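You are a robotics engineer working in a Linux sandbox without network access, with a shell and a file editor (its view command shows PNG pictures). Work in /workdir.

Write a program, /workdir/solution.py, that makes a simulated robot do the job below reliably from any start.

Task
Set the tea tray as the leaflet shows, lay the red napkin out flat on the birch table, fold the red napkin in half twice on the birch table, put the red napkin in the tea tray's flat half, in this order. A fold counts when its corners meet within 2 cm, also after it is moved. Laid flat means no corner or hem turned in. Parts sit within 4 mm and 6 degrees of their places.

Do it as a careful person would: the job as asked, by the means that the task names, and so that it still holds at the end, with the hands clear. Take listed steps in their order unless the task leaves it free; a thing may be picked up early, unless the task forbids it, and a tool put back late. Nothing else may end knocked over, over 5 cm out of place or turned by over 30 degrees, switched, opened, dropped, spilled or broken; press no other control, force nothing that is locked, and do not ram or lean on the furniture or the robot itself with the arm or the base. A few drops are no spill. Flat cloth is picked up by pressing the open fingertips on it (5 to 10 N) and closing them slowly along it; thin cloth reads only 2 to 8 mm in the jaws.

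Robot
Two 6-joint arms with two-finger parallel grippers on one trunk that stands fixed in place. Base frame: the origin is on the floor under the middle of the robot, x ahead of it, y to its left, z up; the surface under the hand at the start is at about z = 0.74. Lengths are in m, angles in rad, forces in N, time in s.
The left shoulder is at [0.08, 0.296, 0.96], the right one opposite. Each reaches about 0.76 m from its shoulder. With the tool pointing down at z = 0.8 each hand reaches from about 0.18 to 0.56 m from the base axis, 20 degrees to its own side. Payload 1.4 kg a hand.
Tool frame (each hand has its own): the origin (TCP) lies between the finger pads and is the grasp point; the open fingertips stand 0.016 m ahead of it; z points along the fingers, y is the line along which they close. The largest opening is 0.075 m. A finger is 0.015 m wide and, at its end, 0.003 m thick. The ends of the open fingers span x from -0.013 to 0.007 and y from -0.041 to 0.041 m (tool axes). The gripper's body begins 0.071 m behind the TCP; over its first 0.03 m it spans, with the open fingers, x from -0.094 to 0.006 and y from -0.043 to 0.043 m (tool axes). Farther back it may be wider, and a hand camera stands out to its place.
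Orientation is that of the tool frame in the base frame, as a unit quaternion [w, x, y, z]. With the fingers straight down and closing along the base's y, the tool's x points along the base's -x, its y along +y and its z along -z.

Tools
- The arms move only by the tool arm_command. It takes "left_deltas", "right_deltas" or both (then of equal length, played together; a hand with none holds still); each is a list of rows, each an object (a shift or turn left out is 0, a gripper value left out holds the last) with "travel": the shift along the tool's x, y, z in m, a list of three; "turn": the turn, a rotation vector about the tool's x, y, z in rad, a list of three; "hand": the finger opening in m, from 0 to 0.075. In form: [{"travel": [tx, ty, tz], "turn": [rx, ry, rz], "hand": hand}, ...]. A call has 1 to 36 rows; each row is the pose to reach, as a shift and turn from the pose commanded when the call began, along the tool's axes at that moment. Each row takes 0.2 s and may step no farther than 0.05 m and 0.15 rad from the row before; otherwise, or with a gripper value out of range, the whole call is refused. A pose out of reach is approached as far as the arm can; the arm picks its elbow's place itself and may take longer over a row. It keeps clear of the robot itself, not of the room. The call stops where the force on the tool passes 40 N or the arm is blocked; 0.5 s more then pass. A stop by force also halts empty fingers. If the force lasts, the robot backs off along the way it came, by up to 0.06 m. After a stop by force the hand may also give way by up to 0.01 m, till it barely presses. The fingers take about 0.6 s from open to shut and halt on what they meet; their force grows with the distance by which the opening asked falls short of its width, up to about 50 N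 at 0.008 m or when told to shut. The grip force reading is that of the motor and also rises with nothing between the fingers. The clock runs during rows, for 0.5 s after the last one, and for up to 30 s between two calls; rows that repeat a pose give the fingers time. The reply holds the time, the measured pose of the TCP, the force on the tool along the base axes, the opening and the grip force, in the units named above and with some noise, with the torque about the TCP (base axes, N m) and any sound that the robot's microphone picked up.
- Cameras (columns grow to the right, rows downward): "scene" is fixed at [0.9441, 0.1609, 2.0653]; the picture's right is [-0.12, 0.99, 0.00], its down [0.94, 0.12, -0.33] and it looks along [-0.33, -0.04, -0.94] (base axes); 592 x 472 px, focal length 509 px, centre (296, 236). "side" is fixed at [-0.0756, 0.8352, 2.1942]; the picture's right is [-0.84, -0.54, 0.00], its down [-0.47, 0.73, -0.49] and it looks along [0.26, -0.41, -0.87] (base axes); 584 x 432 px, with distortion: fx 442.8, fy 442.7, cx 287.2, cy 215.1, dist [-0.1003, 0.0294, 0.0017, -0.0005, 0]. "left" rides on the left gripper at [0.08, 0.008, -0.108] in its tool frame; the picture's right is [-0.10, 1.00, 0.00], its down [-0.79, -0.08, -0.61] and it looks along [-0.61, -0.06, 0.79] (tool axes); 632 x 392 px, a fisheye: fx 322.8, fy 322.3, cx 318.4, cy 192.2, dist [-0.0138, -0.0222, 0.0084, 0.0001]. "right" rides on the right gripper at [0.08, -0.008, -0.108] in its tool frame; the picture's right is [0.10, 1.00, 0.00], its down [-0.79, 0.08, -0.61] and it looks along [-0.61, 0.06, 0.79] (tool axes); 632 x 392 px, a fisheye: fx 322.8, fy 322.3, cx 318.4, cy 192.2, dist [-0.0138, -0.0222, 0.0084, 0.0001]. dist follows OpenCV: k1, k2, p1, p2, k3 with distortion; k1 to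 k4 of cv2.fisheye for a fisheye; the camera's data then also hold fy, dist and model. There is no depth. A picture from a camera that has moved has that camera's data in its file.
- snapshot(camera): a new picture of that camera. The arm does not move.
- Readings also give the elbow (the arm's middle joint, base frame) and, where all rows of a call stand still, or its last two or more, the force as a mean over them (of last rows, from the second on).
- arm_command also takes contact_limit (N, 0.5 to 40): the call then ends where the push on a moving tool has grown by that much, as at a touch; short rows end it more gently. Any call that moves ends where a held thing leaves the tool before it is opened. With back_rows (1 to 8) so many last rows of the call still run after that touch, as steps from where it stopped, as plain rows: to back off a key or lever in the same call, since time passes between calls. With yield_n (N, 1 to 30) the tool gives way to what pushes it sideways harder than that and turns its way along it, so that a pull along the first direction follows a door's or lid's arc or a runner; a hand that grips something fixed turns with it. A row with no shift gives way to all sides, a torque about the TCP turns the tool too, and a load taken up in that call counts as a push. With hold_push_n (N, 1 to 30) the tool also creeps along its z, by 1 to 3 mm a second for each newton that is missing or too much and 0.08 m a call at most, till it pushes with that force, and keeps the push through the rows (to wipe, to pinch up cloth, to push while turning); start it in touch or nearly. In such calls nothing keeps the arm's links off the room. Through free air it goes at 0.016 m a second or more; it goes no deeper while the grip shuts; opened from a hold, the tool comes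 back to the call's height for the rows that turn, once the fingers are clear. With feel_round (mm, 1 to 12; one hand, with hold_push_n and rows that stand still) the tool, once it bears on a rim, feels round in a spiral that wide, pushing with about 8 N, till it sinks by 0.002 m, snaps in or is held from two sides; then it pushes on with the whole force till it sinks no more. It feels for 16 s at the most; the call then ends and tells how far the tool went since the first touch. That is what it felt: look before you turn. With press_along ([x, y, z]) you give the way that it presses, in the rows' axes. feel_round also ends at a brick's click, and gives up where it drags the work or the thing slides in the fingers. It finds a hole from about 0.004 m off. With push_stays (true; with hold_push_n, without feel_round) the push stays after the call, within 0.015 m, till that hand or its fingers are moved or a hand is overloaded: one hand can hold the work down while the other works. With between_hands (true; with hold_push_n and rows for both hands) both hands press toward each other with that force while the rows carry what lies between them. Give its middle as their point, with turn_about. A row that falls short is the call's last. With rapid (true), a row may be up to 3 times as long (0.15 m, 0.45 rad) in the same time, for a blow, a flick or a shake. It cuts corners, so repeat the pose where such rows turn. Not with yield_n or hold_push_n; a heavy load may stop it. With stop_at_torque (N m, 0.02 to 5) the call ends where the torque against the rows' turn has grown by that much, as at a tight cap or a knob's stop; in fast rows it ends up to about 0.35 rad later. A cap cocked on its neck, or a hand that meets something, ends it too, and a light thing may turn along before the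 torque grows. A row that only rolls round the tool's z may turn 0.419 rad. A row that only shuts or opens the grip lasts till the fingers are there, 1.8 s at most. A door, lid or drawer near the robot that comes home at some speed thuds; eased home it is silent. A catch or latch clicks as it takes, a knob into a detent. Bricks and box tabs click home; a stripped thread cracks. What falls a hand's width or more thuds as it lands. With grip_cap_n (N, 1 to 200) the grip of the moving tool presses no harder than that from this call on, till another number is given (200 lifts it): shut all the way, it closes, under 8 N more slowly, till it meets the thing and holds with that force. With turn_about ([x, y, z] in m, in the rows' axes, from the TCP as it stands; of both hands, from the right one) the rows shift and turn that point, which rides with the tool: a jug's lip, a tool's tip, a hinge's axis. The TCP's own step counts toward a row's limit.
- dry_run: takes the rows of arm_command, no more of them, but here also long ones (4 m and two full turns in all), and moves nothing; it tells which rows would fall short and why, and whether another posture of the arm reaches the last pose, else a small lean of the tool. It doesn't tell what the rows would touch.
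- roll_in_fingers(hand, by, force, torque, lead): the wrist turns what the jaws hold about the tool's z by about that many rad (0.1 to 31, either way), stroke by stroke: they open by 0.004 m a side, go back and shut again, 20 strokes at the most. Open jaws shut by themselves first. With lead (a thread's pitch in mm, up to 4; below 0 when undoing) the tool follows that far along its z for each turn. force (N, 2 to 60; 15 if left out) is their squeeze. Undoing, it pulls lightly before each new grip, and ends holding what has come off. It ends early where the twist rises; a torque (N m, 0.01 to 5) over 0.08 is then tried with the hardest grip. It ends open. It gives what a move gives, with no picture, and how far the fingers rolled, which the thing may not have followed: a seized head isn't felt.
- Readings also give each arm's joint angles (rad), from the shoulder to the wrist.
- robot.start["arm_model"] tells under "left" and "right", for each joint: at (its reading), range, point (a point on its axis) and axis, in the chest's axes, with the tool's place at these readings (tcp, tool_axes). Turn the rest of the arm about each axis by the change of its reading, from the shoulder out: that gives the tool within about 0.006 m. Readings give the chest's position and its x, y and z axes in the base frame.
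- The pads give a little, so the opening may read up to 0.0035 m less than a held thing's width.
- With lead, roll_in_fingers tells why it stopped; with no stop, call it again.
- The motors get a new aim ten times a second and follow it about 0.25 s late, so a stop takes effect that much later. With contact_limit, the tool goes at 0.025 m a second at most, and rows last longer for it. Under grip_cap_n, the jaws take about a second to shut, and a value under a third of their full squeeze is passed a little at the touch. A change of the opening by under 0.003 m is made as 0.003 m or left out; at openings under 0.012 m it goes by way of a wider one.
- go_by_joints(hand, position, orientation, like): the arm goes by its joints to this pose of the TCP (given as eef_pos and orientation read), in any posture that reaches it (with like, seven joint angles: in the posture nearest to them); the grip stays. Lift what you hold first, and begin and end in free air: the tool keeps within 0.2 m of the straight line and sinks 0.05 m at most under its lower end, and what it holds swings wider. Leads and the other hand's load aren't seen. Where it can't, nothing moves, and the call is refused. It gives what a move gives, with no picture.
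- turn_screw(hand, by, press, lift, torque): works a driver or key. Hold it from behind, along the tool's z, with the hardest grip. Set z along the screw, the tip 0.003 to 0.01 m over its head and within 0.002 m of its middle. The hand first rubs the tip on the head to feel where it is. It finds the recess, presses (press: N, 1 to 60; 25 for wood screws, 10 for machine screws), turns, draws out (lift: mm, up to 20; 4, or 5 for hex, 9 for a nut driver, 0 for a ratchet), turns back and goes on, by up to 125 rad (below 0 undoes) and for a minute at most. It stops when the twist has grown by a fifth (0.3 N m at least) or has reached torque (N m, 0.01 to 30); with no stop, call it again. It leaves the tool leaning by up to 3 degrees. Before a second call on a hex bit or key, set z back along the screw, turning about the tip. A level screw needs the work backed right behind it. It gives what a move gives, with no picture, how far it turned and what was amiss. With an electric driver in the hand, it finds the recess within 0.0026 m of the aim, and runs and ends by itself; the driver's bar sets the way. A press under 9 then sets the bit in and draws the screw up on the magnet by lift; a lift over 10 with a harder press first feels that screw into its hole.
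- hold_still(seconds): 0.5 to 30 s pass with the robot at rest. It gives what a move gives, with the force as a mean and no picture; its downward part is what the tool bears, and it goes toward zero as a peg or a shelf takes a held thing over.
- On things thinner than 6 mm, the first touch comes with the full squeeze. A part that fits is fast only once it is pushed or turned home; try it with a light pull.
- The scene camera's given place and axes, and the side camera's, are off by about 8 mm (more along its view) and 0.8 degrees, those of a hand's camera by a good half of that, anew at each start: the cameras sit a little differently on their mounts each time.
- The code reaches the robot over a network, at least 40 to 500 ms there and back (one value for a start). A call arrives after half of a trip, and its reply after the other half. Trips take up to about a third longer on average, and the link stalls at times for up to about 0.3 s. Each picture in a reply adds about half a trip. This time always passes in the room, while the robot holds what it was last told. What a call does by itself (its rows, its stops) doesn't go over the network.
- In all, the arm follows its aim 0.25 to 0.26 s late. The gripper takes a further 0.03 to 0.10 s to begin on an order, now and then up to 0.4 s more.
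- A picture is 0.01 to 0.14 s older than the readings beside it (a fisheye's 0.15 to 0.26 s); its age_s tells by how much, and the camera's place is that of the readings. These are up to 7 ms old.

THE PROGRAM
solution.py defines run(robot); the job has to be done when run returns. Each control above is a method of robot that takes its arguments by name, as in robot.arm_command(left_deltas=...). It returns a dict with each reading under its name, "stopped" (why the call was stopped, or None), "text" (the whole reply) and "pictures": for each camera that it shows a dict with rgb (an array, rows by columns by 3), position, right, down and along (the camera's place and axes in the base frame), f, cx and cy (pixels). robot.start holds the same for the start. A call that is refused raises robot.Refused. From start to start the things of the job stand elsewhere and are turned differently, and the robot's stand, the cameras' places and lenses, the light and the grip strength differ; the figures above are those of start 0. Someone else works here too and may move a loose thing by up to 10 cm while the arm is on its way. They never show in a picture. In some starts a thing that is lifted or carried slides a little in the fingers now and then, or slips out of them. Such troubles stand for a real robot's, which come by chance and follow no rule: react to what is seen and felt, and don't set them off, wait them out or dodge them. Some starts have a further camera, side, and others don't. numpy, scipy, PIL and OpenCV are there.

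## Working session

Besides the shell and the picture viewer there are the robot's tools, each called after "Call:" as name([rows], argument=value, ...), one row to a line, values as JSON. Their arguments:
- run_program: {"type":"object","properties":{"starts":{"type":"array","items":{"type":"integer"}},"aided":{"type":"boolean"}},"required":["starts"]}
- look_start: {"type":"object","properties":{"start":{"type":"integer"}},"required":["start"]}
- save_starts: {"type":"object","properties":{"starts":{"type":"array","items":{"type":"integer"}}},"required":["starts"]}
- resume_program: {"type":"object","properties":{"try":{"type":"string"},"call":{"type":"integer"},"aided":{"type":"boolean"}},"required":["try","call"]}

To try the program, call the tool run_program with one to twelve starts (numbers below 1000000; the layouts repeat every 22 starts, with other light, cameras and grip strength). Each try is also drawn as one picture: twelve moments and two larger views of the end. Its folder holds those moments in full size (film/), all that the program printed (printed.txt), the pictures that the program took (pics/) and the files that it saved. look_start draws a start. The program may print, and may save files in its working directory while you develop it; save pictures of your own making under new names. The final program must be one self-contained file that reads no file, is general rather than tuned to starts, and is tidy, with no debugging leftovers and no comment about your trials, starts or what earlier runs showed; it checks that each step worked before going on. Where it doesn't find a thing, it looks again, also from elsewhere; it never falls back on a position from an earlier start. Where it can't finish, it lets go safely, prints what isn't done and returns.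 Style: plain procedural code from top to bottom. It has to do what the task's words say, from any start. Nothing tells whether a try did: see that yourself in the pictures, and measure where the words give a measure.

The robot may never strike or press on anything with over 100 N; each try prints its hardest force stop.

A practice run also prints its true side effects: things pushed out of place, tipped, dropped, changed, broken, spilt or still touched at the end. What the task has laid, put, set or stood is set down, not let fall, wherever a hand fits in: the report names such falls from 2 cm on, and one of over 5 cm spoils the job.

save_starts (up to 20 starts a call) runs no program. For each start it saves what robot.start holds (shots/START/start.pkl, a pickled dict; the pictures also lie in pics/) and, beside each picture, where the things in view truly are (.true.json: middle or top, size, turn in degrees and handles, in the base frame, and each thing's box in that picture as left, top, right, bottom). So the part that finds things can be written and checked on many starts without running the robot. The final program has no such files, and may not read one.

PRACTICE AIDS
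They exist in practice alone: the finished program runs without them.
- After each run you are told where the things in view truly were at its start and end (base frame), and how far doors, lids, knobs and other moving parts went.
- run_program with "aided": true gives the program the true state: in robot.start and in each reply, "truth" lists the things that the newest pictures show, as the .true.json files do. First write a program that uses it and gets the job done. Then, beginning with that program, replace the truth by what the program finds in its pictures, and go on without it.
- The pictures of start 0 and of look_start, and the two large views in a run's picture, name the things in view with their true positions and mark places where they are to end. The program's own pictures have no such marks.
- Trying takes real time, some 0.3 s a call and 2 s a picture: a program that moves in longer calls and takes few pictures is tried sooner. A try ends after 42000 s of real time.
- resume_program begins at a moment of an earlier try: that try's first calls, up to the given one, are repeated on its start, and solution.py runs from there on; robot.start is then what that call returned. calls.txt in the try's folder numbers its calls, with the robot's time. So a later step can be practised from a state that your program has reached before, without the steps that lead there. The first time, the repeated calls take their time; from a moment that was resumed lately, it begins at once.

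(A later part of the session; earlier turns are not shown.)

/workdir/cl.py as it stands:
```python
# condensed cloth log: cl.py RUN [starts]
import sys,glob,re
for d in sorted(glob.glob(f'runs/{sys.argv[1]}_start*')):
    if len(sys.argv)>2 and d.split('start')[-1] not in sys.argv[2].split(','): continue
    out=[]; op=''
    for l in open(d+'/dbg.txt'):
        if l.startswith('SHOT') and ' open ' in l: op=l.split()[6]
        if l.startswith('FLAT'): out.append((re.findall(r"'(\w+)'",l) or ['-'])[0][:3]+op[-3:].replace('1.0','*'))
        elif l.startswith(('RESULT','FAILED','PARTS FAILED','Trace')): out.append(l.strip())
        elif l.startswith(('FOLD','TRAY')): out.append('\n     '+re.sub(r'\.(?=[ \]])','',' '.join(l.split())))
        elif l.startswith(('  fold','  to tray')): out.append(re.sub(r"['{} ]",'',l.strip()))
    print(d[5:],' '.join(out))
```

Call:
run_program(starts=[198,199,201,203,204,205,206,207,208,211,217,218], aided=true)

```text
start 198: the program ran to its end; ended at 615 s after 297 calls; force stops 0; side effects: desk napkin on the floor; picture: runs/054_start198/film.png
truly, at the start (base frame, m): wooden tea tray middle [0.516, 0.351, 0.751], turned -86.0 degrees; tea cup middle [0.338, 0.543, 0.784], turned 59.0 degrees; mint tea tin middle [0.294, 0.283, 0.778], turned -112.0 degrees; sugar pot middle [0.341, 0.213, 0.77], turned 107.0 degrees; tea infuser middle [0.315, 0.46, 0.775], turned -90.0 degrees; cup lid middle [0.315, 0.37, 0.763], turned -90.0 degrees; sugar pot lid middle [0.285, 0.121, 0.757], turned -139.0 degrees; red napkin middle [0.42, -0.223, 0.756], its own corners [[0.445, -0.117, 0.765], [0.452, -0.228, 0.741], [0.47, -0.364, 0.75], [0.321, -0.165, 0.741]], 35% lying open; birch table top [0.63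, 0.17, 0.74], turned -90.0 degrees; tea tray's flat half top [0.522, 0.274, 0.745], turned -86.0 degrees; drying board middle [0.315, 0.34, 0.744], turned -90.0 degrees
truly, at the end (base frame, m): wooden tea tray middle [0.516, 0.351, 0.751], turned -86.0 degrees; tea cup middle [0.338, 0.543, 0.784], turned 59.0 degrees; mint tea tin middle [0.294, 0.283, 0.778], turned -112.0 degrees; sugar pot middle [0.341, 0.213, 0.77], turned 107.0 degrees; tea infuser middle [0.315, 0.46, 0.775], turned -90.0 degrees; cup lid middle [0.315, 0.37, 0.763], turned -90.0 degrees; sugar pot lid middle [0.285, 0.121, 0.757], turned -139.0 degrees; red napkin middle [0.195, -0.082, 0.05], its own corners [[0.178, -0.191, 0.04], [0.248, -0.176, 0.014], [0.259, 0.039, 0.015], [0.187, -0.093, 0.072]], 30% lying open; birch table top [0.63, 0.17, 0.74], turned -90.0 degrees; tea tray's flat half top [0.522, 0.274, 0.745], turned -86.0 degrees; moisture meter middle [0.25, -0.617, 0.91], turned 90.0 degrees; copper watering jug middle [0.038, -0.681, 0.962], turned -70.0 degrees; drying board middle [0.315, 0.34, 0.744], turned -90.0 degrees; seedling tray middle [0.52, -0.66, 0.934], turned 90.0 degrees; soaking bowl middle [-0.17, -0.63, 0.928], turned 90.0 degrees
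CRASH  "solution.py", line 2095, in lay_flat
    spread(w, red, outline)
    ~~~~~~^^^^^^^^^^^^^^^^^
  File "solution.py", line 2005, in spread
    corner = max(likely_corners(outline), key=lambda index: marks[index] + 8 * (side * aside[index] - ahead[index]))
ValueError: max() iterable argument is empty

start 199: the program ran to its end; ended at 741 s after 399 calls; force stops 0; side effects: desk napkin on the floor; picture: runs/054_start199/film.png
truly, at the start (base frame, m): wooden tea tray middle [0.597, 0.328, 0.751], turned -90.0 degrees; tea cup middle [0.407, 0.533, 0.784], turned 14.0 degrees; mint tea tin middle [0.441, 0.246, 0.778], turned -9.0 degrees; sugar pot middle [0.429, 0.168, 0.77], turned 73.0 degrees; tea infuser middle [0.415, 0.41, 0.775], turned -90.0 degrees; cup lid middle [0.415, 0.32, 0.763], turned -90.0 degrees; sugar pot lid middle [0.392, 0.089, 0.757], turned -18.0 degrees; red napkin middle [0.475, -0.276, 0.756], its own corners [[0.496, -0.175, 0.761], [0.502, -0.27, 0.741], [0.552, -0.415, 0.761], [0.412, -0.248, 0.741]], 36% lying open; birch table top [0.73, 0.12, 0.74], turned -90.0 degrees; tea tray's flat half top [0.598, 0.251, 0.745], turned -90.0 degrees; drying board middle [0.415, 0.29, 0.744], turned -90.0 degrees
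truly, at the end (base frame, m): wooden tea tray middle [0.597, 0.328, 0.751], turned -90.0 degrees; tea cup middle [0.407, 0.533, 0.784], turned 14.0 degrees; mint tea tin middle [0.441, 0.246, 0.778], turned -9.0 degrees; sugar pot middle [0.429, 0.168, 0.77], turned 73.0 degrees; tea infuser middle [0.415, 0.41, 0.775], turned -90.0 degrees; cup lid middle [0.415, 0.32, 0.763], turned -90.0 degrees; sugar pot lid middle [0.392, 0.089, 0.757], turned -18.0 degrees; red napkin middle [0.329, -0.231, 0.011], its own corners [[0.411, -0.404, 0.001], [0.339, -0.319, 0.001], [0.281, -0.048, 0.001], [0.359, -0.112, 0.001]], 32% lying open; birch table top [0.73, 0.12, 0.74], turned -90.0 degrees; tea tray's flat half top [0.598, 0.251, 0.745], turned -90.0 degrees; drying board middle [0.415, 0.29, 0.744], turned -90.0 degrees; moisture meter middle [0.35, -0.667, 0.91], turned 90.0 degrees

start 201: the program ran to its end; ended at 973 s after 550 calls; force stops 0; side effects: none; picture: runs/054_start201/film.png
truly, at the start (base frame, m): wooden tea tray middle [0.51, 0.28, 0.751], turned -90.0 degrees; tea cup middle [0.337, 0.496, 0.784], turned 13.0 degrees; mint tea tin middle [0.315, 0.234, 0.778], turned -90.0 degrees; sugar pot middle [0.315, 0.154, 0.77], turned -90.0 degrees; tea infuser middle [0.315, 0.41, 0.775], turned -90.0 degrees; cup lid middle [0.35, 0.333, 0.763], turned 3.0 degrees; sugar pot lid middle [0.315, 0.077, 0.757], turned -90.0 degrees; red napkin middle [0.444, -0.316, 0.758], its own corners [[0.508, -0.225, 0.765], [0.483, -0.339, 0.741], [0.423, -0.467, 0.741], [0.383, -0.219, 0.741]], 35% lying open; birch table top [0.63, 0.12, 0.74], turned -90.0 degrees; tea tray's flat half top [0.51, 0.204, 0.745], turned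 -90.0 degrees; drying board middle [0.315, 0.29, 0.744], turned -90.0 degrees
truly, at the end (base frame, m): wooden tea tray middle [0.51, 0.28, 0.751], turned -90.0 degrees; tea cup middle [0.337, 0.496, 0.784], turned 13.0 degrees; mint tea tin middle [0.315, 0.234, 0.778], turned -90.0 degrees; sugar pot middle [0.315, 0.154, 0.77], turned -90.0 degrees; tea infuser middle [0.315, 0.41, 0.775], turned -90.0 degrees; cup lid middle [0.35, 0.333, 0.763], turned 3.0 degrees; sugar pot lid middle [0.315, 0.077, 0.757], turned -90.0 degrees; red napkin middle [0.313, -0.069, 0.745], its own corners [[0.25, -0.157, 0.741], [0.205, -0.041, 0.716], [0.22, -0.066, 0.742], [0.25, -0.156, 0.742]], 31% lying open; birch table top [0.63, 0.12, 0.74], turned -90.0 degrees; tea tray's flat half top [0.51, 0.204, 0.745], turned -90.0 degrees; moisture meter middle [0.25, -0.667, 0.91], turned 90.0 degrees; drying board middle [0.315, 0.29, 0.744], turned -90.0 degrees; copper watering jug middle [0.038, -0.731, 0.962], turned -70.0 degrees; seedling tray middle [0.52, -0.71, 0.934], turned 90.0 degrees

start 203: the program ran to its end; ended at 445 s after 248 calls; force stops 0; side effects: none; picture: runs/054_start203/film.png
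truly, at the start (base frame, m): wooden tea tray middle [0.61, 0.28, 0.751], turned -90.0 degrees; tea cup middle [0.445, 0.522, 0.784], turned 81.0 degrees; mint tea tin middle [0.431, 0.219, 0.778], turned 89.0 degrees; sugar pot middle [0.395, 0.136, 0.77], turned -2.0 degrees; tea infuser middle [0.454, 0.409, 0.775], turned -5.0 degrees; cup lid middle [0.415, 0.32, 0.763], turned -90.0 degrees; sugar pot lid middle [0.399, 0.028, 0.753], turned -24.0 degrees; red napkin middle [0.483, -0.247, 0.756], its own corners [[0.554, -0.147, 0.747], [0.507, -0.269, 0.74], [0.499, -0.416, 0.741], [0.391, -0.177, 0.741]], 38% lying open; birch table top [0.73, 0.12, 0.74], turned -90.0 degrees; tea tray's flat half top [0.61, 0.204, 0.745], turned -90.0 degrees; drying board middle [0.415, 0.29, 0.744], turned -90.0 degrees
truly, at the end (base frame, m): wooden tea tray middle [0.61, 0.28, 0.751], turned -90.0 degrees; tea cup middle [0.445, 0.522, 0.784], turned 81.0 degrees; mint tea tin middle [0.431, 0.219, 0.778], turned 89.0 degrees; sugar pot middle [0.395, 0.136, 0.77], turned -2.0 degrees; tea infuser middle [0.454, 0.409, 0.775], turned -5.0 degrees; cup lid middle [0.415, 0.32, 0.763], turned -90.0 degrees; sugar pot lid middle [0.399, 0.027, 0.753], turned -26.0 degrees; red napkin middle [0.535, -0.174, 0.741], its own corners [[0.713, -0.044, 0.741], [0.66, -0.349, 0.742], [0.351, -0.298, 0.741], [0.406, 0.003, 0.741]], 99% lying open; birch table top [0.73, 0.12, 0.74], turned -90.0 degrees; tea tray's flat half top [0.61, 0.204, 0.745], turned -90.0 degrees; moisture meter middle [0.35, -0.667, 0.91], turned 90.0 degrees; copper watering jug middle [0.138, -0.731, 0.962], turned -70.0 degrees; drying board middle [0.415, 0.29, 0.744], turned -90.0 degrees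; soaking bowl middle [-0.07, -0.68, 0.928], turned 90.0 degrees; seed jar lid middle [0.01, -0.85, 0.984], turned 90.0 degrees
CRASH 
    try: _run(robot)
         ~~~~^^^^^^^
  File "solution.py", line 2284, in run
    red,o=see_napkin(w); a=area_of(o); c=four_corners(o); k=np.linalg.norm(c-w['crease'][0],axis=1).argmax()
                                                                             ~^^^^^^^^^^
KeyError: 'crease'

start 204: the program ran to its end; ended at 802 s after 364 calls; force stops 0; side effects: desk napkin on the floor; picture: runs/054_start204/film.png
truly, at the start (base frame, m): wooden tea tray middle [0.61, 0.33, 0.751], turned -90.0 degrees; tea cup middle [0.418, 0.569, 0.784], turned 83.0 degrees; mint tea tin middle [0.469, 0.303, 0.775], turned 174.0 degrees; sugar pot middle [0.415, 0.204, 0.77], turned -90.0 degrees; tea infuser middle [0.383, 0.462, 0.775], turned -169.0 degrees; cup lid middle [0.362, 0.288, 0.76], turned -29.0 degrees; sugar pot lid middle [0.367, 0.085, 0.754], turned -91.0 degrees; red napkin middle [0.483, -0.253, 0.759], its own corners [[0.546, -0.15, 0.754], [0.513, -0.265, 0.741], [0.499, -0.401, 0.766], [0.389, -0.182, 0.741]], 32% lying open; birch table top [0.73, 0.17, 0.74], turned -90.0 degrees; tea tray's flat half top [0.61, 0.254, 0.745], turned -90.0 degrees; drying board middle [0.415, 0.34, 0.744], turned -90.0 degrees
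truly, at the end (base frame, m): wooden tea tray middle [0.61, 0.33, 0.751], turned -90.0 degrees; tea cup middle [0.418, 0.569, 0.784], turned 83.0 degrees; mint tea tin middle [0.469, 0.303, 0.775], turned 174.0 degrees; sugar pot middle [0.415, 0.204, 0.77], turned -90.0 degrees; tea infuser middle [0.383, 0.462, 0.775], turned -169.0 degrees; cup lid middle [0.362, 0.288, 0.76], turned -29.0 degrees; sugar pot lid middle [0.367, 0.085, 0.754], turned -91.0 degrees; red napkin middle [0.439, -0.182, 0.011], its own corners [[0.523, -0.338, 0.001], [0.394, -0.133, 0.01], [0.444, -0.011, 0.004], [0.315, -0.15, 0.001]], 35% lying open; birch table top [0.73, 0.17, 0.74], turned -90.0 degrees; tea tray's flat half top [0.61, 0.254, 0.745], turned -90.0 degrees; drying board middle [0.415, 0.34, 0.744], turned -90.0 degrees; moisture meter middle [0.35, -0.617, 0.91], turned 90.0 degrees

start 205: the program ran to its end; ended at 372 s after 211 calls; force stops 0; side effects: none; picture: runs/054_start205/film.png
truly, at the start (base frame, m): wooden tea tray middle [0.664, 0.275, 0.751], turned -96.0 degrees; tea cup middle [0.444, 0.467, 0.784], turned -176.0 degrees; mint tea tin middle [0.41, 0.175, 0.775], turned -36.0 degrees; sugar pot middle [0.465, 0.104, 0.77], turned -90.0 degrees; tea infuser middle [0.406, 0.366, 0.771], turned 122.0 degrees; cup lid middle [0.468, 0.256, 0.763], turned -102.0 degrees; sugar pot lid middle [0.448, -0.021, 0.754], turned 94.0 degrees; red napkin middle [0.521, -0.326, 0.76], its own corners [[0.564, -0.221, 0.749], [0.545, -0.319, 0.741], [0.541, -0.467, 0.778], [0.465, -0.267, 0.741]], 32% lying open; birch table top [0.78, 0.07, 0.74], turned -90.0 degrees; tea tray's flat half top [0.656, 0.199, 0.745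], turned -96.0 degrees; drying board middle [0.465, 0.24, 0.744], turned -90.0 degrees
truly, at the end (base frame, m): wooden tea tray middle [0.664, 0.275, 0.751], turned -96.0 degrees; tea cup middle [0.444, 0.467, 0.784], turned -176.0 degrees; mint tea tin middle [0.41, 0.175, 0.775], turned -36.0 degrees; sugar pot middle [0.465, 0.104, 0.77], turned -90.0 degrees; tea infuser middle [0.406, 0.366, 0.771], turned 123.0 degrees; cup lid middle [0.468, 0.256, 0.763], turned -102.0 degrees; sugar pot lid middle [0.448, -0.021, 0.754], turned 94.0 degrees; red napkin middle [0.565, -0.224, 0.741], its own corners [[0.733, -0.083, 0.741], [0.706, -0.388, 0.746], [0.397, -0.365, 0.741], [0.421, -0.058, 0.741]], 100% lying open; birch table top [0.78, 0.07, 0.74], turned -90.0 degrees; tea tray's flat half top [0.656, 0.199, 0.745], turned -96.0 degrees; moisture meter middle [0.4, -0.717, 0.91], turned 90.0 degrees; copper watering jug middle [0.188, -0.781, 0.962], turned -70.0 degrees; soaking bowl middle [-0.02, -0.73, 0.928], turned 90.0 degrees; drying board middle [0.465, 0.24, 0.744], turned -90.0 degrees
CRASH 
    try: _run(robot)
         ~~~~^^^^^^^
  File "solution.py", line 2284, in run
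    red,o=see_napkin(w); a=area_of(o); c=four_corners(o); k=np.linalg.norm(c-w['crease'][0],axis=1).argmax()
                                                                             ~^^^^^^^^^^
KeyError: 'crease'

start 206: the program ran to its end; ended at 304 s after 141 calls; force stops 0; side effects: none; picture: runs/054_start206/film.png
truly, at the start (base frame, m): wooden tea tray middle [0.56, 0.23, 0.751], turned -90.0 degrees; tea cup middle [0.343, 0.505, 0.781], turned -78.0 degrees; mint tea tin middle [0.381, 0.192, 0.778], turned 75.0 degrees; sugar pot middle [0.308, 0.122, 0.766], turned 0.0 degrees; tea infuser middle [0.395, 0.366, 0.775], turned -42.0 degrees; cup lid middle [0.365, 0.27, 0.763], turned -90.0 degrees; sugar pot lid middle [0.365, 0.027, 0.757], turned -90.0 degrees; red napkin middle [0.475, -0.334, 0.758], its own corners [[0.541, -0.241, 0.759], [0.506, -0.34, 0.74], [0.488, -0.467, 0.741], [0.382, -0.24, 0.741]], 34% lying open; birch table top [0.68, 0.07, 0.74], turned -90.0 degrees; tea tray's flat half top [0.56, 0.154, 0.745], turned -90.0 degrees; drying board middle [0.365, 0.24, 0.744], turned -90.0 degrees
truly, at the end (base frame, m): wooden tea tray middle [0.56, 0.23, 0.751], turned -90.0 degrees; tea cup middle [0.343, 0.505, 0.781], turned -78.0 degrees; mint tea tin middle [0.381, 0.192, 0.778], turned 75.0 degrees; sugar pot middle [0.308, 0.122, 0.766], turned 0.0 degrees; tea infuser middle [0.395, 0.366, 0.775], turned -42.0 degrees; cup lid middle [0.365, 0.27, 0.763], turned -90.0 degrees; sugar pot lid middle [0.365, 0.027, 0.757], turned -90.0 degrees; red napkin middle [0.474, -0.228, 0.741], its own corners [[0.629, -0.071, 0.741], [0.627, -0.38, 0.744], [0.318, -0.379, 0.741], [0.316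, -0.074, 0.741]], 99% lying open; birch table top [0.68, 0.07, 0.74], turned -90.0 degrees; tea tray's flat half top [0.56, 0.154, 0.745], turned -90.0 degrees; moisture meter middle [0.3, -0.717, 0.91], turned 90.0 degrees; copper watering jug middle [0.088, -0.781, 0.962], turned -70.0 degrees; drying board middle [0.365, 0.24, 0.744], turned -90.0 degrees; soaking bowl middle [-0.12, -0.73, 0.928], turned 90.0 degrees
CRASH 
    try: _run(robot)
         ~~~~^^^^^^^
  File "solution.py", line 2284, in run
    red,o=see_napkin(w); a=area_of(o); c=four_corners(o); k=np.linalg.norm(c-w['crease'][0],axis=1).argmax()
                                                                             ~^^^^^^^^^^
KeyError: 'crease'

start 207: the program ran to its end; ended at 554 s after 352 calls; force stops 0; side effects: desk napkin on the floor; picture: runs/054_start207/film.png
truly, at the start (base frame, m): wooden tea tray middle [0.502, 0.376, 0.751], turned -91.0 degrees; tea cup middle [0.284, 0.558, 0.784], turned 169.0 degrees; mint tea tin middle [0.285, 0.292, 0.778], turned 147.0 degrees; sugar pot middle [0.276, 0.215, 0.77], turned 24.0 degrees; tea infuser middle [0.315, 0.46, 0.775], turned -90.0 degrees; cup lid middle [0.266, 0.382, 0.761], turned -172.0 degrees; sugar pot lid middle [0.315, 0.127, 0.757], turned -90.0 degrees; red napkin middle [0.469, -0.253, 0.758], its own corners [[0.477, -0.165, 0.764], [0.503, -0.249, 0.741], [0.531, -0.391, 0.741], [0.34, -0.208, 0.741]], 36% lying open; birch table top [0.63, 0.17, 0.74], turned -90.0 degrees; tea tray's flat half top [0.501, 0.3, 0.745], turned -91.0 degrees; drying board middle [0.315, 0.34, 0.744], turned -90.0 degrees
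truly, at the end (base frame, m): wooden tea tray middle [0.502, 0.376, 0.751], turned -91.0 degrees; tea cup middle [0.284, 0.558, 0.784], turned 169.0 degrees; mint tea tin middle [0.285, 0.292, 0.778], turned 147.0 degrees; sugar pot middle [0.276, 0.215, 0.77], turned 24.0 degrees; tea infuser middle [0.315, 0.46, 0.775], turned -90.0 degrees; cup lid middle [0.266, 0.382, 0.761], turned -172.0 degrees; sugar pot lid middle [0.315, 0.127, 0.757], turned -90.0 degrees; red napkin middle [0.232, -0.14, 0.016], its own corners [[0.276, 0.045, 0.008], [0.258, -0.119, 0.001], [0.231, -0.168, 0.001], [0.097, -0.118, 0.052]], 37% lying open; birch table top [0.63, 0.17, 0.74], turned -90.0 degrees; tea tray's flat half top [0.501, 0.3, 0.745], turned -91.0 degrees; moisture meter middle [0.25, -0.617, 0.91], turned 90.0 degrees; copper watering jug middle [0.038, -0.681, 0.962], turned -70.0 degrees; drying board middle [0.315, 0.34, 0.744], turned -90.0 degrees; seedling tray middle [0.52, -0.66, 0.934], turned 90.0 degrees; soaking bowl middle [-0.17, -0.63, 0.928], turned 90.0 degrees

start 208: the program ran to its end; ended at 561 s after 309 calls; force stops 0; side effects: desk napkin on the floor; picture: runs/054_start208/film.png
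truly, at the start (base frame, m): wooden tea tray middle [0.51, 0.38, 0.751], turned -90.0 degrees; tea cup middle [0.261, 0.623, 0.781], turned 161.0 degrees; mint tea tin middle [0.265, 0.33, 0.776], turned 120.0 degrees; sugar pot middle [0.368, 0.233, 0.767], turned -83.0 degrees; tea infuser middle [0.371, 0.626, 0.772], turned -72.0 degrees; cup lid middle [0.267, 0.42, 0.761], turned 122.0 degrees; sugar pot lid middle [0.294, 0.174, 0.757], turned -114.0 degrees; red napkin middle [0.37, -0.21, 0.757], its own corners [[0.397, -0.118, 0.757], [0.402, -0.218, 0.741], [0.412, -0.364, 0.741], [0.248, -0.178, 0.741]], 37% lying open; birch table top [0.63, 0.22, 0.74], turned -90.0 degrees; tea tray's flat half top [0.51, 0.304, 0.745], turned -90.0 degrees; drying board middle [0.315, 0.39, 0.744], turned -90.0 degrees
truly, at the end (base frame, m): wooden tea tray middle [0.51, 0.38, 0.751], turned -90.0 degrees; tea cup middle [0.261, 0.623, 0.781], turned 161.0 degrees; mint tea tin middle [0.265, 0.33, 0.776], turned 120.0 degrees; sugar pot middle [0.368, 0.233, 0.767], turned -83.0 degrees; tea infuser middle [0.371, 0.626, 0.772], turned -72.0 degrees; cup lid middle [0.267, 0.42, 0.761], turned 122.0 degrees; sugar pot lid middle [0.294, 0.174, 0.757], turned -114.0 degrees; red napkin middle [0.26, -0.109, 0.011], its own corners [[0.272, -0.289, 0.033], [0.336, -0.176, 0.004], [0.323, 0.078, 0.014], [0.273, -0.111, 0.038]], 27% lying open; birch table top [0.63, 0.22, 0.74], turned -90.0 degrees; tea tray's flat half top [0.51, 0.304, 0.745], turned -90.0 degrees; moisture meter middle [0.25, -0.567, 0.91], turned 90.0 degrees; copper watering jug middle [0.038, -0.631, 0.962], turned -70.0 degrees; drying board middle [0.315, 0.39, 0.744], turned -90.0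 degrees; seedling tray middle [0.52, -0.61, 0.934], turned 90.0 degrees; soaking bowl middle [-0.17, -0.58, 0.928], turned 90.0 degrees
CRASH , line 1419, in napkin_outline
    cells = max(cv2.findContours(patches, cv2.RETR_EXTERNAL, cv2.CHAIN_APPROX_NONE)[0], key=cv2.contourArea)[:, 0]
            ~~~^^^^^^^^^^^^^^^^^^^^^^^^^^^^^^^^^^^^^^^^^^^^^^^^^^^^^^^^^^^^^^^^^^^^^^^^^^^^^^^^^^^^^^^^^^^^^
ValueError: max() iterable argument is empty

start 211: the program ran to its end; ended at 920 s after 482 calls; force stops 0; side effects: none; picture: runs/054_start211/film.png
truly, at the start (base frame, m): wooden tea tray middle [0.569, 0.284, 0.751], turned -89.0 degrees; tea cup middle [0.348, 0.529, 0.784], turned -12.0 degrees; mint tea tin middle [0.327, 0.224, 0.778], turned -50.0 degrees; sugar pot middle [0.365, 0.154, 0.77], turned -90.0 degrees; tea infuser middle [0.397, 0.416, 0.775], turned -113.0 degrees; cup lid middle [0.375, 0.31, 0.763], turned 5.0 degrees; sugar pot lid middle [0.365, 0.077, 0.757], turned -90.0 degrees; red napkin middle [0.477, -0.283, 0.757], its own corners [[0.556, -0.195, 0.752], [0.523, -0.302, 0.741], [0.476, -0.438, 0.761], [0.379, -0.205, 0.741]], 37% lying open; birch table top [0.68, 0.12, 0.74], turned -90.0 degrees; tea tray's flat half top [0.569, 0.207, 0.745], turned -89.0 degrees; drying board middle [0.365, 0.29, 0.744], turned -90.0 degrees
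truly, at the end (base frame, m): wooden tea tray middle [0.569, 0.284, 0.751], turned -89.0 degrees; tea cup middle [0.348, 0.529, 0.784], turned -12.0 degrees; mint tea tin middle [0.327, 0.224, 0.778], turned -50.0 degrees; sugar pot middle [0.365, 0.154, 0.77], turned -90.0 degrees; tea infuser middle [0.397, 0.416, 0.775], turned -113.0 degrees; cup lid middle [0.375, 0.31, 0.763], turned 5.0 degrees; sugar pot lid middle [0.365, 0.077, 0.757], turned -90.0 degrees; red napkin middle [0.516, -0.049, 0.744], its own corners [[0.675, 0.005, 0.741], [0.673, -0.067, 0.749], [0.392, -0.176, 0.741], [0.412, -0.17, 0.741]], 50% lying open; birch table top [0.68, 0.12, 0.74], turned -90.0 degrees; tea tray's flat half top [0.569, 0.207, 0.745], turned -89.0 degrees; moisture meter middle [0.3, -0.667, 0.91], turned 90.0 degrees; copper watering jug middle [0.088, -0.731, 0.962], turned -70.0 degrees; drying board middle [0.365, 0.29, 0.744], turned -90.0 degrees; soaking bowl middle [-0.12, -0.68, 0.928], turned 90.0 degrees; seedling tray middle [0.57, -0.71, 0.934], turned 90.0 degrees

start 217: the program ran to its end; ended at 687 s after 377 calls; force stops 0; side effects: desk napkin on the floor; picture: runs/054_start217/film.png
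truly, at the start (base frame, m): wooden tea tray middle [0.569, 0.386, 0.751], turned -89.0 degrees; tea cup middle [0.392, 0.622, 0.784], turned 116.0 degrees; mint tea tin middle [0.386, 0.323, 0.778], turned -13.0 degrees; sugar pot middle [0.308, 0.314, 0.766], turned -29.0 degrees; tea infuser middle [0.347, 0.53, 0.775], turned -67.0 degrees; cup lid middle [0.317, 0.448, 0.761], turned -91.0 degrees; sugar pot lid middle [0.403, 0.227, 0.757], turned -162.0 degrees; red napkin middle [0.453, -0.17, 0.757], its own corners [[0.474, -0.061, 0.75], [0.472, -0.166, 0.74], [0.53, -0.309, 0.767], [0.334, -0.137, 0.741]], 35% lying open; birch table top [0.68, 0.22, 0.74], turned -90.0 degrees; tea tray's flat half top [0.571, 0.309, 0.745], turned -89.0 degrees; drying board middle [0.365, 0.39, 0.744], turned -90.0 degrees
truly, at the end (base frame, m): wooden tea tray middle [0.569, 0.386, 0.751], turned -89.0 degrees; tea cup middle [0.392, 0.622, 0.784], turned 116.0 degrees; mint tea tin middle [0.386, 0.323, 0.778], turned -13.0 degrees; sugar pot middle [0.308, 0.314, 0.766], turned -29.0 degrees; tea infuser middle [0.347, 0.53, 0.775], turned -67.0 degrees; cup lid middle [0.317, 0.448, 0.761], turned -91.0 degrees; sugar pot lid middle [0.403, 0.227, 0.757], turned -162.0 degrees; red napkin middle [0.267, -0.237, 0.014], its own corners [[0.141, -0.25, 0.001], [0.265, -0.393, 0.001], [0.329, -0.192, 0.018], [0.289, -0.245, 0.0]], 28% lying open; birch table top [0.68, 0.22, 0.74], turned -90.0 degrees; tea tray's flat half top [0.571, 0.309, 0.745], turned -89.0 degrees; moisture meter middle [0.3, -0.567, 0.91], turned 90.0 degrees; copper watering jug middle [0.088, -0.631, 0.962], turned -70.0 degrees; drying board middle [0.365, 0.39, 0.744], turned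 -90.0 degrees; seedling tray middle [0.57, -0.61, 0.934], turned 90.0 degrees; soaking bowl middle [-0.12, -0.58, 0.928], turned 90.0 degrees; seed jar lid middle [-0.04, -0.75, 0.984], turned 90.0 degrees

start 218: the program ran to its end; ended at 817 s after 464 calls; force stops 0; side effects: moisture meter tipped; moisture meter on the floor; desk napkin on the floor; moisture meter was pushed out of place; moisture meter was dropped, not set down; picture: runs/054_start218/film.png
truly, at the start (base frame, m): wooden tea tray middle [0.568, 0.291, 0.751], turned -92.0 degrees; tea cup middle [0.363, 0.521, 0.784], turned 32.0 degrees; mint tea tin middle [0.365, 0.234, 0.778], turned -90.0 degrees; sugar pot middle [0.336, 0.152, 0.77], turned -163.0 degrees; tea infuser middle [0.399, 0.413, 0.775], turned 170.0 degrees; cup lid middle [0.344, 0.319, 0.763], turned -148.0 degrees; sugar pot lid middle [0.365, 0.077, 0.757], turned -90.0 degrees; red napkin middle [0.426, -0.322, 0.758], its own corners [[0.483, -0.221, 0.753], [0.465, -0.343, 0.741], [0.438, -0.483, 0.743], [0.309, -0.254, 0.741]], 35% lying open; birch table top [0.68, 0.12, 0.74], turned -90.0 degrees; tea tray's flat half top [0.565, 0.215, 0.745], turned -92.0 degrees; drying board middle [0.365, 0.29, 0.744], turned -90.0 degrees
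truly, at the end (base frame, m): wooden tea tray middle [0.568, 0.291, 0.751], turned -92.0 degrees; tea cup middle [0.363, 0.521, 0.784], turned 32.0 degrees; mint tea tin middle [0.365, 0.234, 0.778], turned -90.0 degrees; sugar pot middle [0.336, 0.152, 0.77], turned -163.0 degrees; tea infuser middle [0.399, 0.413, 0.775], turned 170.0 degrees; cup lid middle [0.344, 0.319, 0.763], turned -148.0 degrees; sugar pot lid middle [0.365, 0.077, 0.757], turned -90.0 degrees; red napkin middle [0.289, -0.142, 0.009], its own corners [[0.471, -0.12, 0.009], [0.219, -0.2, 0.001], [0.147, -0.237, 0.001], [0.287, 0.004, 0.002]], 51% lying open; birch table top [0.68, 0.12, 0.74], turned -90.0 degrees; tea tray's flat half top [0.565, 0.215, 0.745], turned -92.0 degrees; copper watering jug middle [0.088, -0.731, 0.962], turned -70.0 degrees; drying board middle [0.365, 0.29, 0.744], turned -90.0 degrees; soaking bowl middle [-0.12, -0.68, 0.928], turned 90.0 degrees; seedling tray middle [0.57, -0.71, 0.934], turned 90.0 degrees
```

```bash
cd /workdir; python3 cl.py 054 | cut -c1-230
```

```text
054_start198 -.35 spr.61 com.91 mis.94 com.97 RESULT True fold1.12l:[(-90,0),(-150,40)],r:[(90,10),(65,30)] 
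     FOLD1 10:304 20:316 21:14 30:10 31:298 32:311 [154 316 152 307] 7 0.494 fold0.8l:[(-53,30),(-90,41)],r:[(-233,30),(90,41)] 
     FOLD2 10:48 20:72 21:111 30:49 31:90 32:23 [153 136 196 183] 30 0.257 -.37 spr.48 com0.7 dra.76 lay0.3 spr0.3 com0.3 mis0.3 Traceback (most recent call last):
054_start199 -.36 spr.47 com0.6 dra.72 dra0.7 lay.61 dra.92 dra.92 lay.32 dra.32 dra.32 dra.32 dra.32 dra.32 dra.32 dra.32 dra.32 dra.32 dra.32 dra.32 RESULT False
054_start201 -.35 spr.81 com.88 mis.92 com.98 RESULT True fold0.67l:[(-86,10),(-148,42)],r:[(-266,10),(-20,31)] 
     FOLD1 10:309 20:317 21:10 30:4 31:307 32:315 [148 313 155 312] 6 0.492 fold0.8l:[(-75,30),(-90,41)],r:[(-255,30),(90,41)] 
     FOLD2 10:22 20:34 21:17 30:10 31:31 32:45 [173 150 152 169] 14 0.264 -.33 spr.41 com.41 lay.56 dra.81 lay0.6 dra.79 lay0.6 dra.84 lay.64 dra.86 lay.78 dra* RESULT True fold0.6l:[(-83,10),(-148,42)],r:[(-263,10),(-20,31)] 
     FOLD1 10:5 20:315 21:313 30:312 31:310 32:8 [148 316 155 309] 8 0.492 fold0.8l:[(-76,30),(-90,41)],r:[(-256,30),(90,41)] 
     FOLD2 10:126 20:95 21:39 30:1 31:126 32:94 [146 143 253 236] 35 0.304
054_start203 -.38 spr.53 com0.6 lay.79 dra.96 dra.97 pus.94 dra.97 pus.86 dra.72 dra.97 dra.99 RESULT True fold-infNone FAILED fold1 fold-infNone FAILED fold1 fold-infNone FAILED fold1 
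     FOLD1 10:309 20:442 21:313 30:310 31:434 32:305 [311 307 313 308] 6 0.995 Traceback (most recent call last):
054_start204 -.32 spr.61 com.73 lay.35 dra.35 dra.35 dra.35 dra.35 dra.35 dra.35 dra.35 dra.35 dra.35 dra.35 dra.35 dra.35 dra.35 dra.35 dra.35 dra.35 RESULT False
054_start205 -.32 spr0.6 com.73 dra.72 mis.72 com.82 lay.66 dra.89 dra.95 pus.91 dra* RESULT True fold-infNone FAILED fold1 fold-infNone FAILED fold1 fold-infNone FAILED fold1 
     FOLD1 10:306 20:438 21:309 30:313 31:436 32:307 [311 310 309 314] 5 1.004 Traceback (most recent call last):
054_start206 -.34 spr.67 com.65 lay.78 dra.99 RESULT True fold0.81l:[(-91,30),(-132,39)],r:[(89,10),(48,39)] FAILED fold1 fold0.81l:[(-91,30),(-132,39)],r:[(89,10),(48,39)] FAILED fold1 fold0.81l:[(-91,30),(-132,39)],r:[(89,10),(4
     FOLD1 10:309 20:437 21:309 30:313 31:436 32:305 [313 309 312 311] 4 1.007 Traceback (most recent call last):
054_start207 -.36 spr.74 com0.9 lay.74 dra* RESULT True fold1.05l:[(-87,10),(-132,44)],r:[(-267,10),(12,38)] 
     FOLD1 10:309 20:317 21:10 30:3 31:306 32:314 [150 320 160 309] 5 0.504 fold0.8l:[(-65,30),(-90,41)],r:[(-245,20),(90,36)] 
     FOLD2 10:20 20:5 21:24 30:6 31:25 32:6 [159 165 151 159] 5 0.259 -.35 spr.37 com.41 lay.37 dra.37 dra.37 dra.37 dra.37 dra.37 dra.37 dra.37 dra.37 dra.37 dra.37 dra.37 dra.37 dra.37 dra.37 dra.37 dra.37 RESULT False
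054_start208 -.37 spr.57 com.76 dra.85 lay.74 dra.99 RESULT True fold1.22l:[(-80,10),(-132,39)],r:[(-260,10),(48,39)] 
     FOLD1 10:308 20:316 21:7 30:6 31:302 32:310 [154 313 154 315] 3 0.503 fold0.74l:[(-58,40),(-90,41)],r:[(-238,20),(90,41)] 
     FOLD2 10:11 20:124 21:121 30:84 31:82 32:42 [205 253 148 145] 53 0.289 -0.3 dra.31 spr0.3 com0.3 Traceback (most recent call last):
054_start211 -.37 spr.71 com.84 lay.78 dra.98 str.98 dra.99 pus.86 dra.99 RESULT True fold1.13l:[(-90,20),(-147,35)],r:[(90,10),(33,38)] 
     FOLD1 10:304 20:305 21:6 30:58 31:314 32:314 [155 309 142 310] 9 0.478 fold0.82l:[(-71,30),(-90,31)],r:[(-251,30),(90,31)] FAILED fold2 
     FOLD1 10:304 20:305 21:6 30:58 31:314 32:314 [155 309 142 310] 9 0.478 fold0.82l:[(-71,30),(-90,31)],r:[(-251,30),(90,31)] FAILED fold2 
     FOLD1 10:304 20:305 21:6 30:58 31:314 32:314 [155 309 142 310] 9 0.478 fold0.82l:[(-71,30),(-90,31)],r:[(-251,30),(90,31)] FAILED fold2 
     FOLD2 10:304 20:305 21:6 30:58 31:314 32:314 [155 309 142 310] 9 0.478 -.36 spr.34 com.34 mis.34 spr.39 com0.4 lay.38 dra.53 dra.54 lay.71 dra.99 RESULT True fold1.15l:[(-89,10),(-147,35)],r:[(-269,10),(33,38)] 
     FOLD1 10:72 20:335 21:301 30:315 31:280 32:20 [152 274 152 321] 40 0.482
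054_start217 -.35 spr.44 com.69 dra.77 lay0.8 dra.85 lay.61 dra.87 dra.88 mis.81 com.76 lay.68 dra.87 mis.87 com.64 lay.28 dra.28 dra.28 dra.28 dra.28 RESULT False
054_start218 -.35 spr.59 com.84 dra.85 lay.71 dra.99 dra.98 RESULT True fold1.0l:[(-89,20),(-135,40)],r:[(-269,10),(27,38)] 
     FOLD1 10:310 20:313 21:7 30:2 31:311 32:314 [141 312 159 305] 13 0.482 fold0.5l:[(-49,40),(-90,41)],r:[(-229,10),(90,14)] FAILED fold2 
     FOLD1 10:310 20:313 21:7 30:2 31:311 32:314 [141 312 159 305] 13 0.482 fold0.5l:[(-49,40),(-90,41)],r:[(-229,10),(90,14)] FAILED fold2 
     FOLD1 10:310 20:313 21:7 30:2 31:311 32:314 [142 312 159 305] 13 0.482 fold0.5l:[(-49,40),(-90,41)],r:[(-229,10),(90,14)] FAILED fold2 
     FOLD2 10:310 20:313 21:7 30:2 31:311 32:314 [141 312 159 306] 13 0.482 -.26 spr.27 com.27 mis.27 spr.27 com0.3 dra.31 spr.31 com.33 lay.51 dra.51 spr.51 com.51 mis.51 spr.51 com.51 dra.51 dra.51 spr.51 com.51 RESULT False
```

```bash
cd /workdir
for s in 199 204 207 206; do grep -E "^SHOT.*(laid|hang)|^  pinch|taut" runs/054_start$s/dbg.txt | sed 's/array//g' | tr -s ' ' | cut -c1-130 | head -$([ $s = 199 ] && echo 8 || echo 4); done; grep -h "cloth shift" runs/054_start{206,211,218}/dbg.txt | awk '{print $3,$(NF-1),$NF}' | tr '\n' ';' | cut -c1-1500; python3 t55.py 054_start199,054_start204,054_start206,054_start208 laid 6 .7
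```

```text
 pinch {'l': (0.002, ([ 3.2, -5.2, -2.3])), 'r': (0.002, ([ 0.8, -6.3, -2. ]))}
 taut 2 [278. 255. 239.]
SHOT 132 hang t 259 open 0.15 top 302 sides [128, 285, 193, 255] diag [339, 279] z [94, 215, 247, 61] w [20, 20]
SHOT 135 laid t 264 open 0.64 top 57 sides [144, 274, 219, 311] diag [383, 289] z [1, 1, 0, 1] w [20, 20]
 pinch {'l': (0.002, ([ 2. , -0.2, -2. ])), 'r': (0.002, ([-2.5, 1.9, -1.4]))}
 taut 6 [330. 312. 233.]
SHOT 199 hang t 373 open 0.19 top 305 sides [109, 256, 180, 292] diag [352, 237] z [149, 202, 239, 69] w [20, 20]
SHOT 202 laid t 378 open 0.65 top 48 sides [127, 282, 209, 312] diag [387, 274] z [1, 1, 1, 1] w [20, 20]
 pinch {'r': (0.0028, ([ 1.6, 0.8, -0.1])), 'l': (0.0022, ([ 5.3, -4.8, -0.3]))}
 taut 3 [276. 258. 229.]
SHOT 93 hang t 220 open 0.18 top 309 sides [164, 169, 186, 201] diag [295, 190] z [309, 166, 88, 274] w [22, 28]
SHOT 96 laid t 226 open 0.45 top 64 sides [149, 164, 189, 188] diag [270, 210] z [54, 12, 1, 38] w [22, 28]
 pinch {'l': (0.0015, ([1. , 2.1, 1.8])), 'r': (0.0019, ([-0.1, 0.7, 2.2]))}
 taut 5 [327. 309. 240.]
SHOT 92 hang t 165 open 0.09 top 305 sides [297, 241, 312, 197] diag [393, 354] z [55, 39, 278, 251] w [15, 19]
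SHOT 95 laid t 170 open 0.8 top 36 sides [304, 257, 314, 231] diag [408, 376] z [1, 6, 33, -13] w [15, 19]
 pinch {'l': (0.0073, ([ 0.1, 1. , -1. ])), 'r': (0.0017, ([1.6, 2.2, 2.1]))}
 taut 4 [305. 287. 233.]
SHOT 91 hang t 197 open 0.13 top 308 sides [273, 240, 279, 205] diag [384, 321] z [49, 59, 297, 253] w [20, 17]
SHOT 94 laid t 203 open 0.82 top 42 sides [306, 262, 294, 244] diag [407, 376] z [1, 4, 31, -2] w [20, 17]
right 0.98 0.78;left 0.97 0.88;right 0.98 0.88;left 0.99 0.94;right 0.98 0.89;right 1.0 0.97;left 0.99 0.81;left 0.99 0.81;left 0.99 0.78;right 0.92 0.78;left 0.99 0.93;right 1.0 0.87;left 0.99 0.9;right 0.98 0.94;right 0.98 0.97;left 0.99 0.97;right 0.99 0.97;left 0.99 0.97;right 0.99 0.96;right 0.98 0.97;left 0.99 0.93;right 0.99 0.98;left 0.91 0.83;left 0.91 0.84;left 0.91 0.84;right 0.99 0.94;right 0.96 0.7;left 0.69 0.61;right 0.96 0.86;left 0.97 0.93;right 0.97 0.9;left 0.97 0.84;right 0.98 0.88;right 0.91 0.84;right 0.95 0.9;left 0.97 0.79;right 0.96 0.74;right 0.99 0.97;left 0.99 0.98;right 0.99 0.97;right 0.87 0.7;left 0.97 0.87;right 0.99 0.77;right 0.95 0.93;left 0.98 0.91;right 0.99 0.97;right 0.98 0.95;right 0.99 0.97;left 0.99 0.91;right 0.99 0.98;left 0.85 0.68;left 0.87 0.69;left 0.85 0.68;right 0.98 0.94;right 0.91 0.81;right 0.92 0.88;left 0.86 0.56;right 0.86 0.83;right 0.91 0.85;right 0.95 0.83;left 0.74 0.66;right 0.94 0.82;left 0.81 0.68;right 0.97 0.85;right 0.83 0.0;right 0.77 0.0;right 0.76 0.0;right 0.83 0.0;right 0.75 0.0;right 0.84 0.0;
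```

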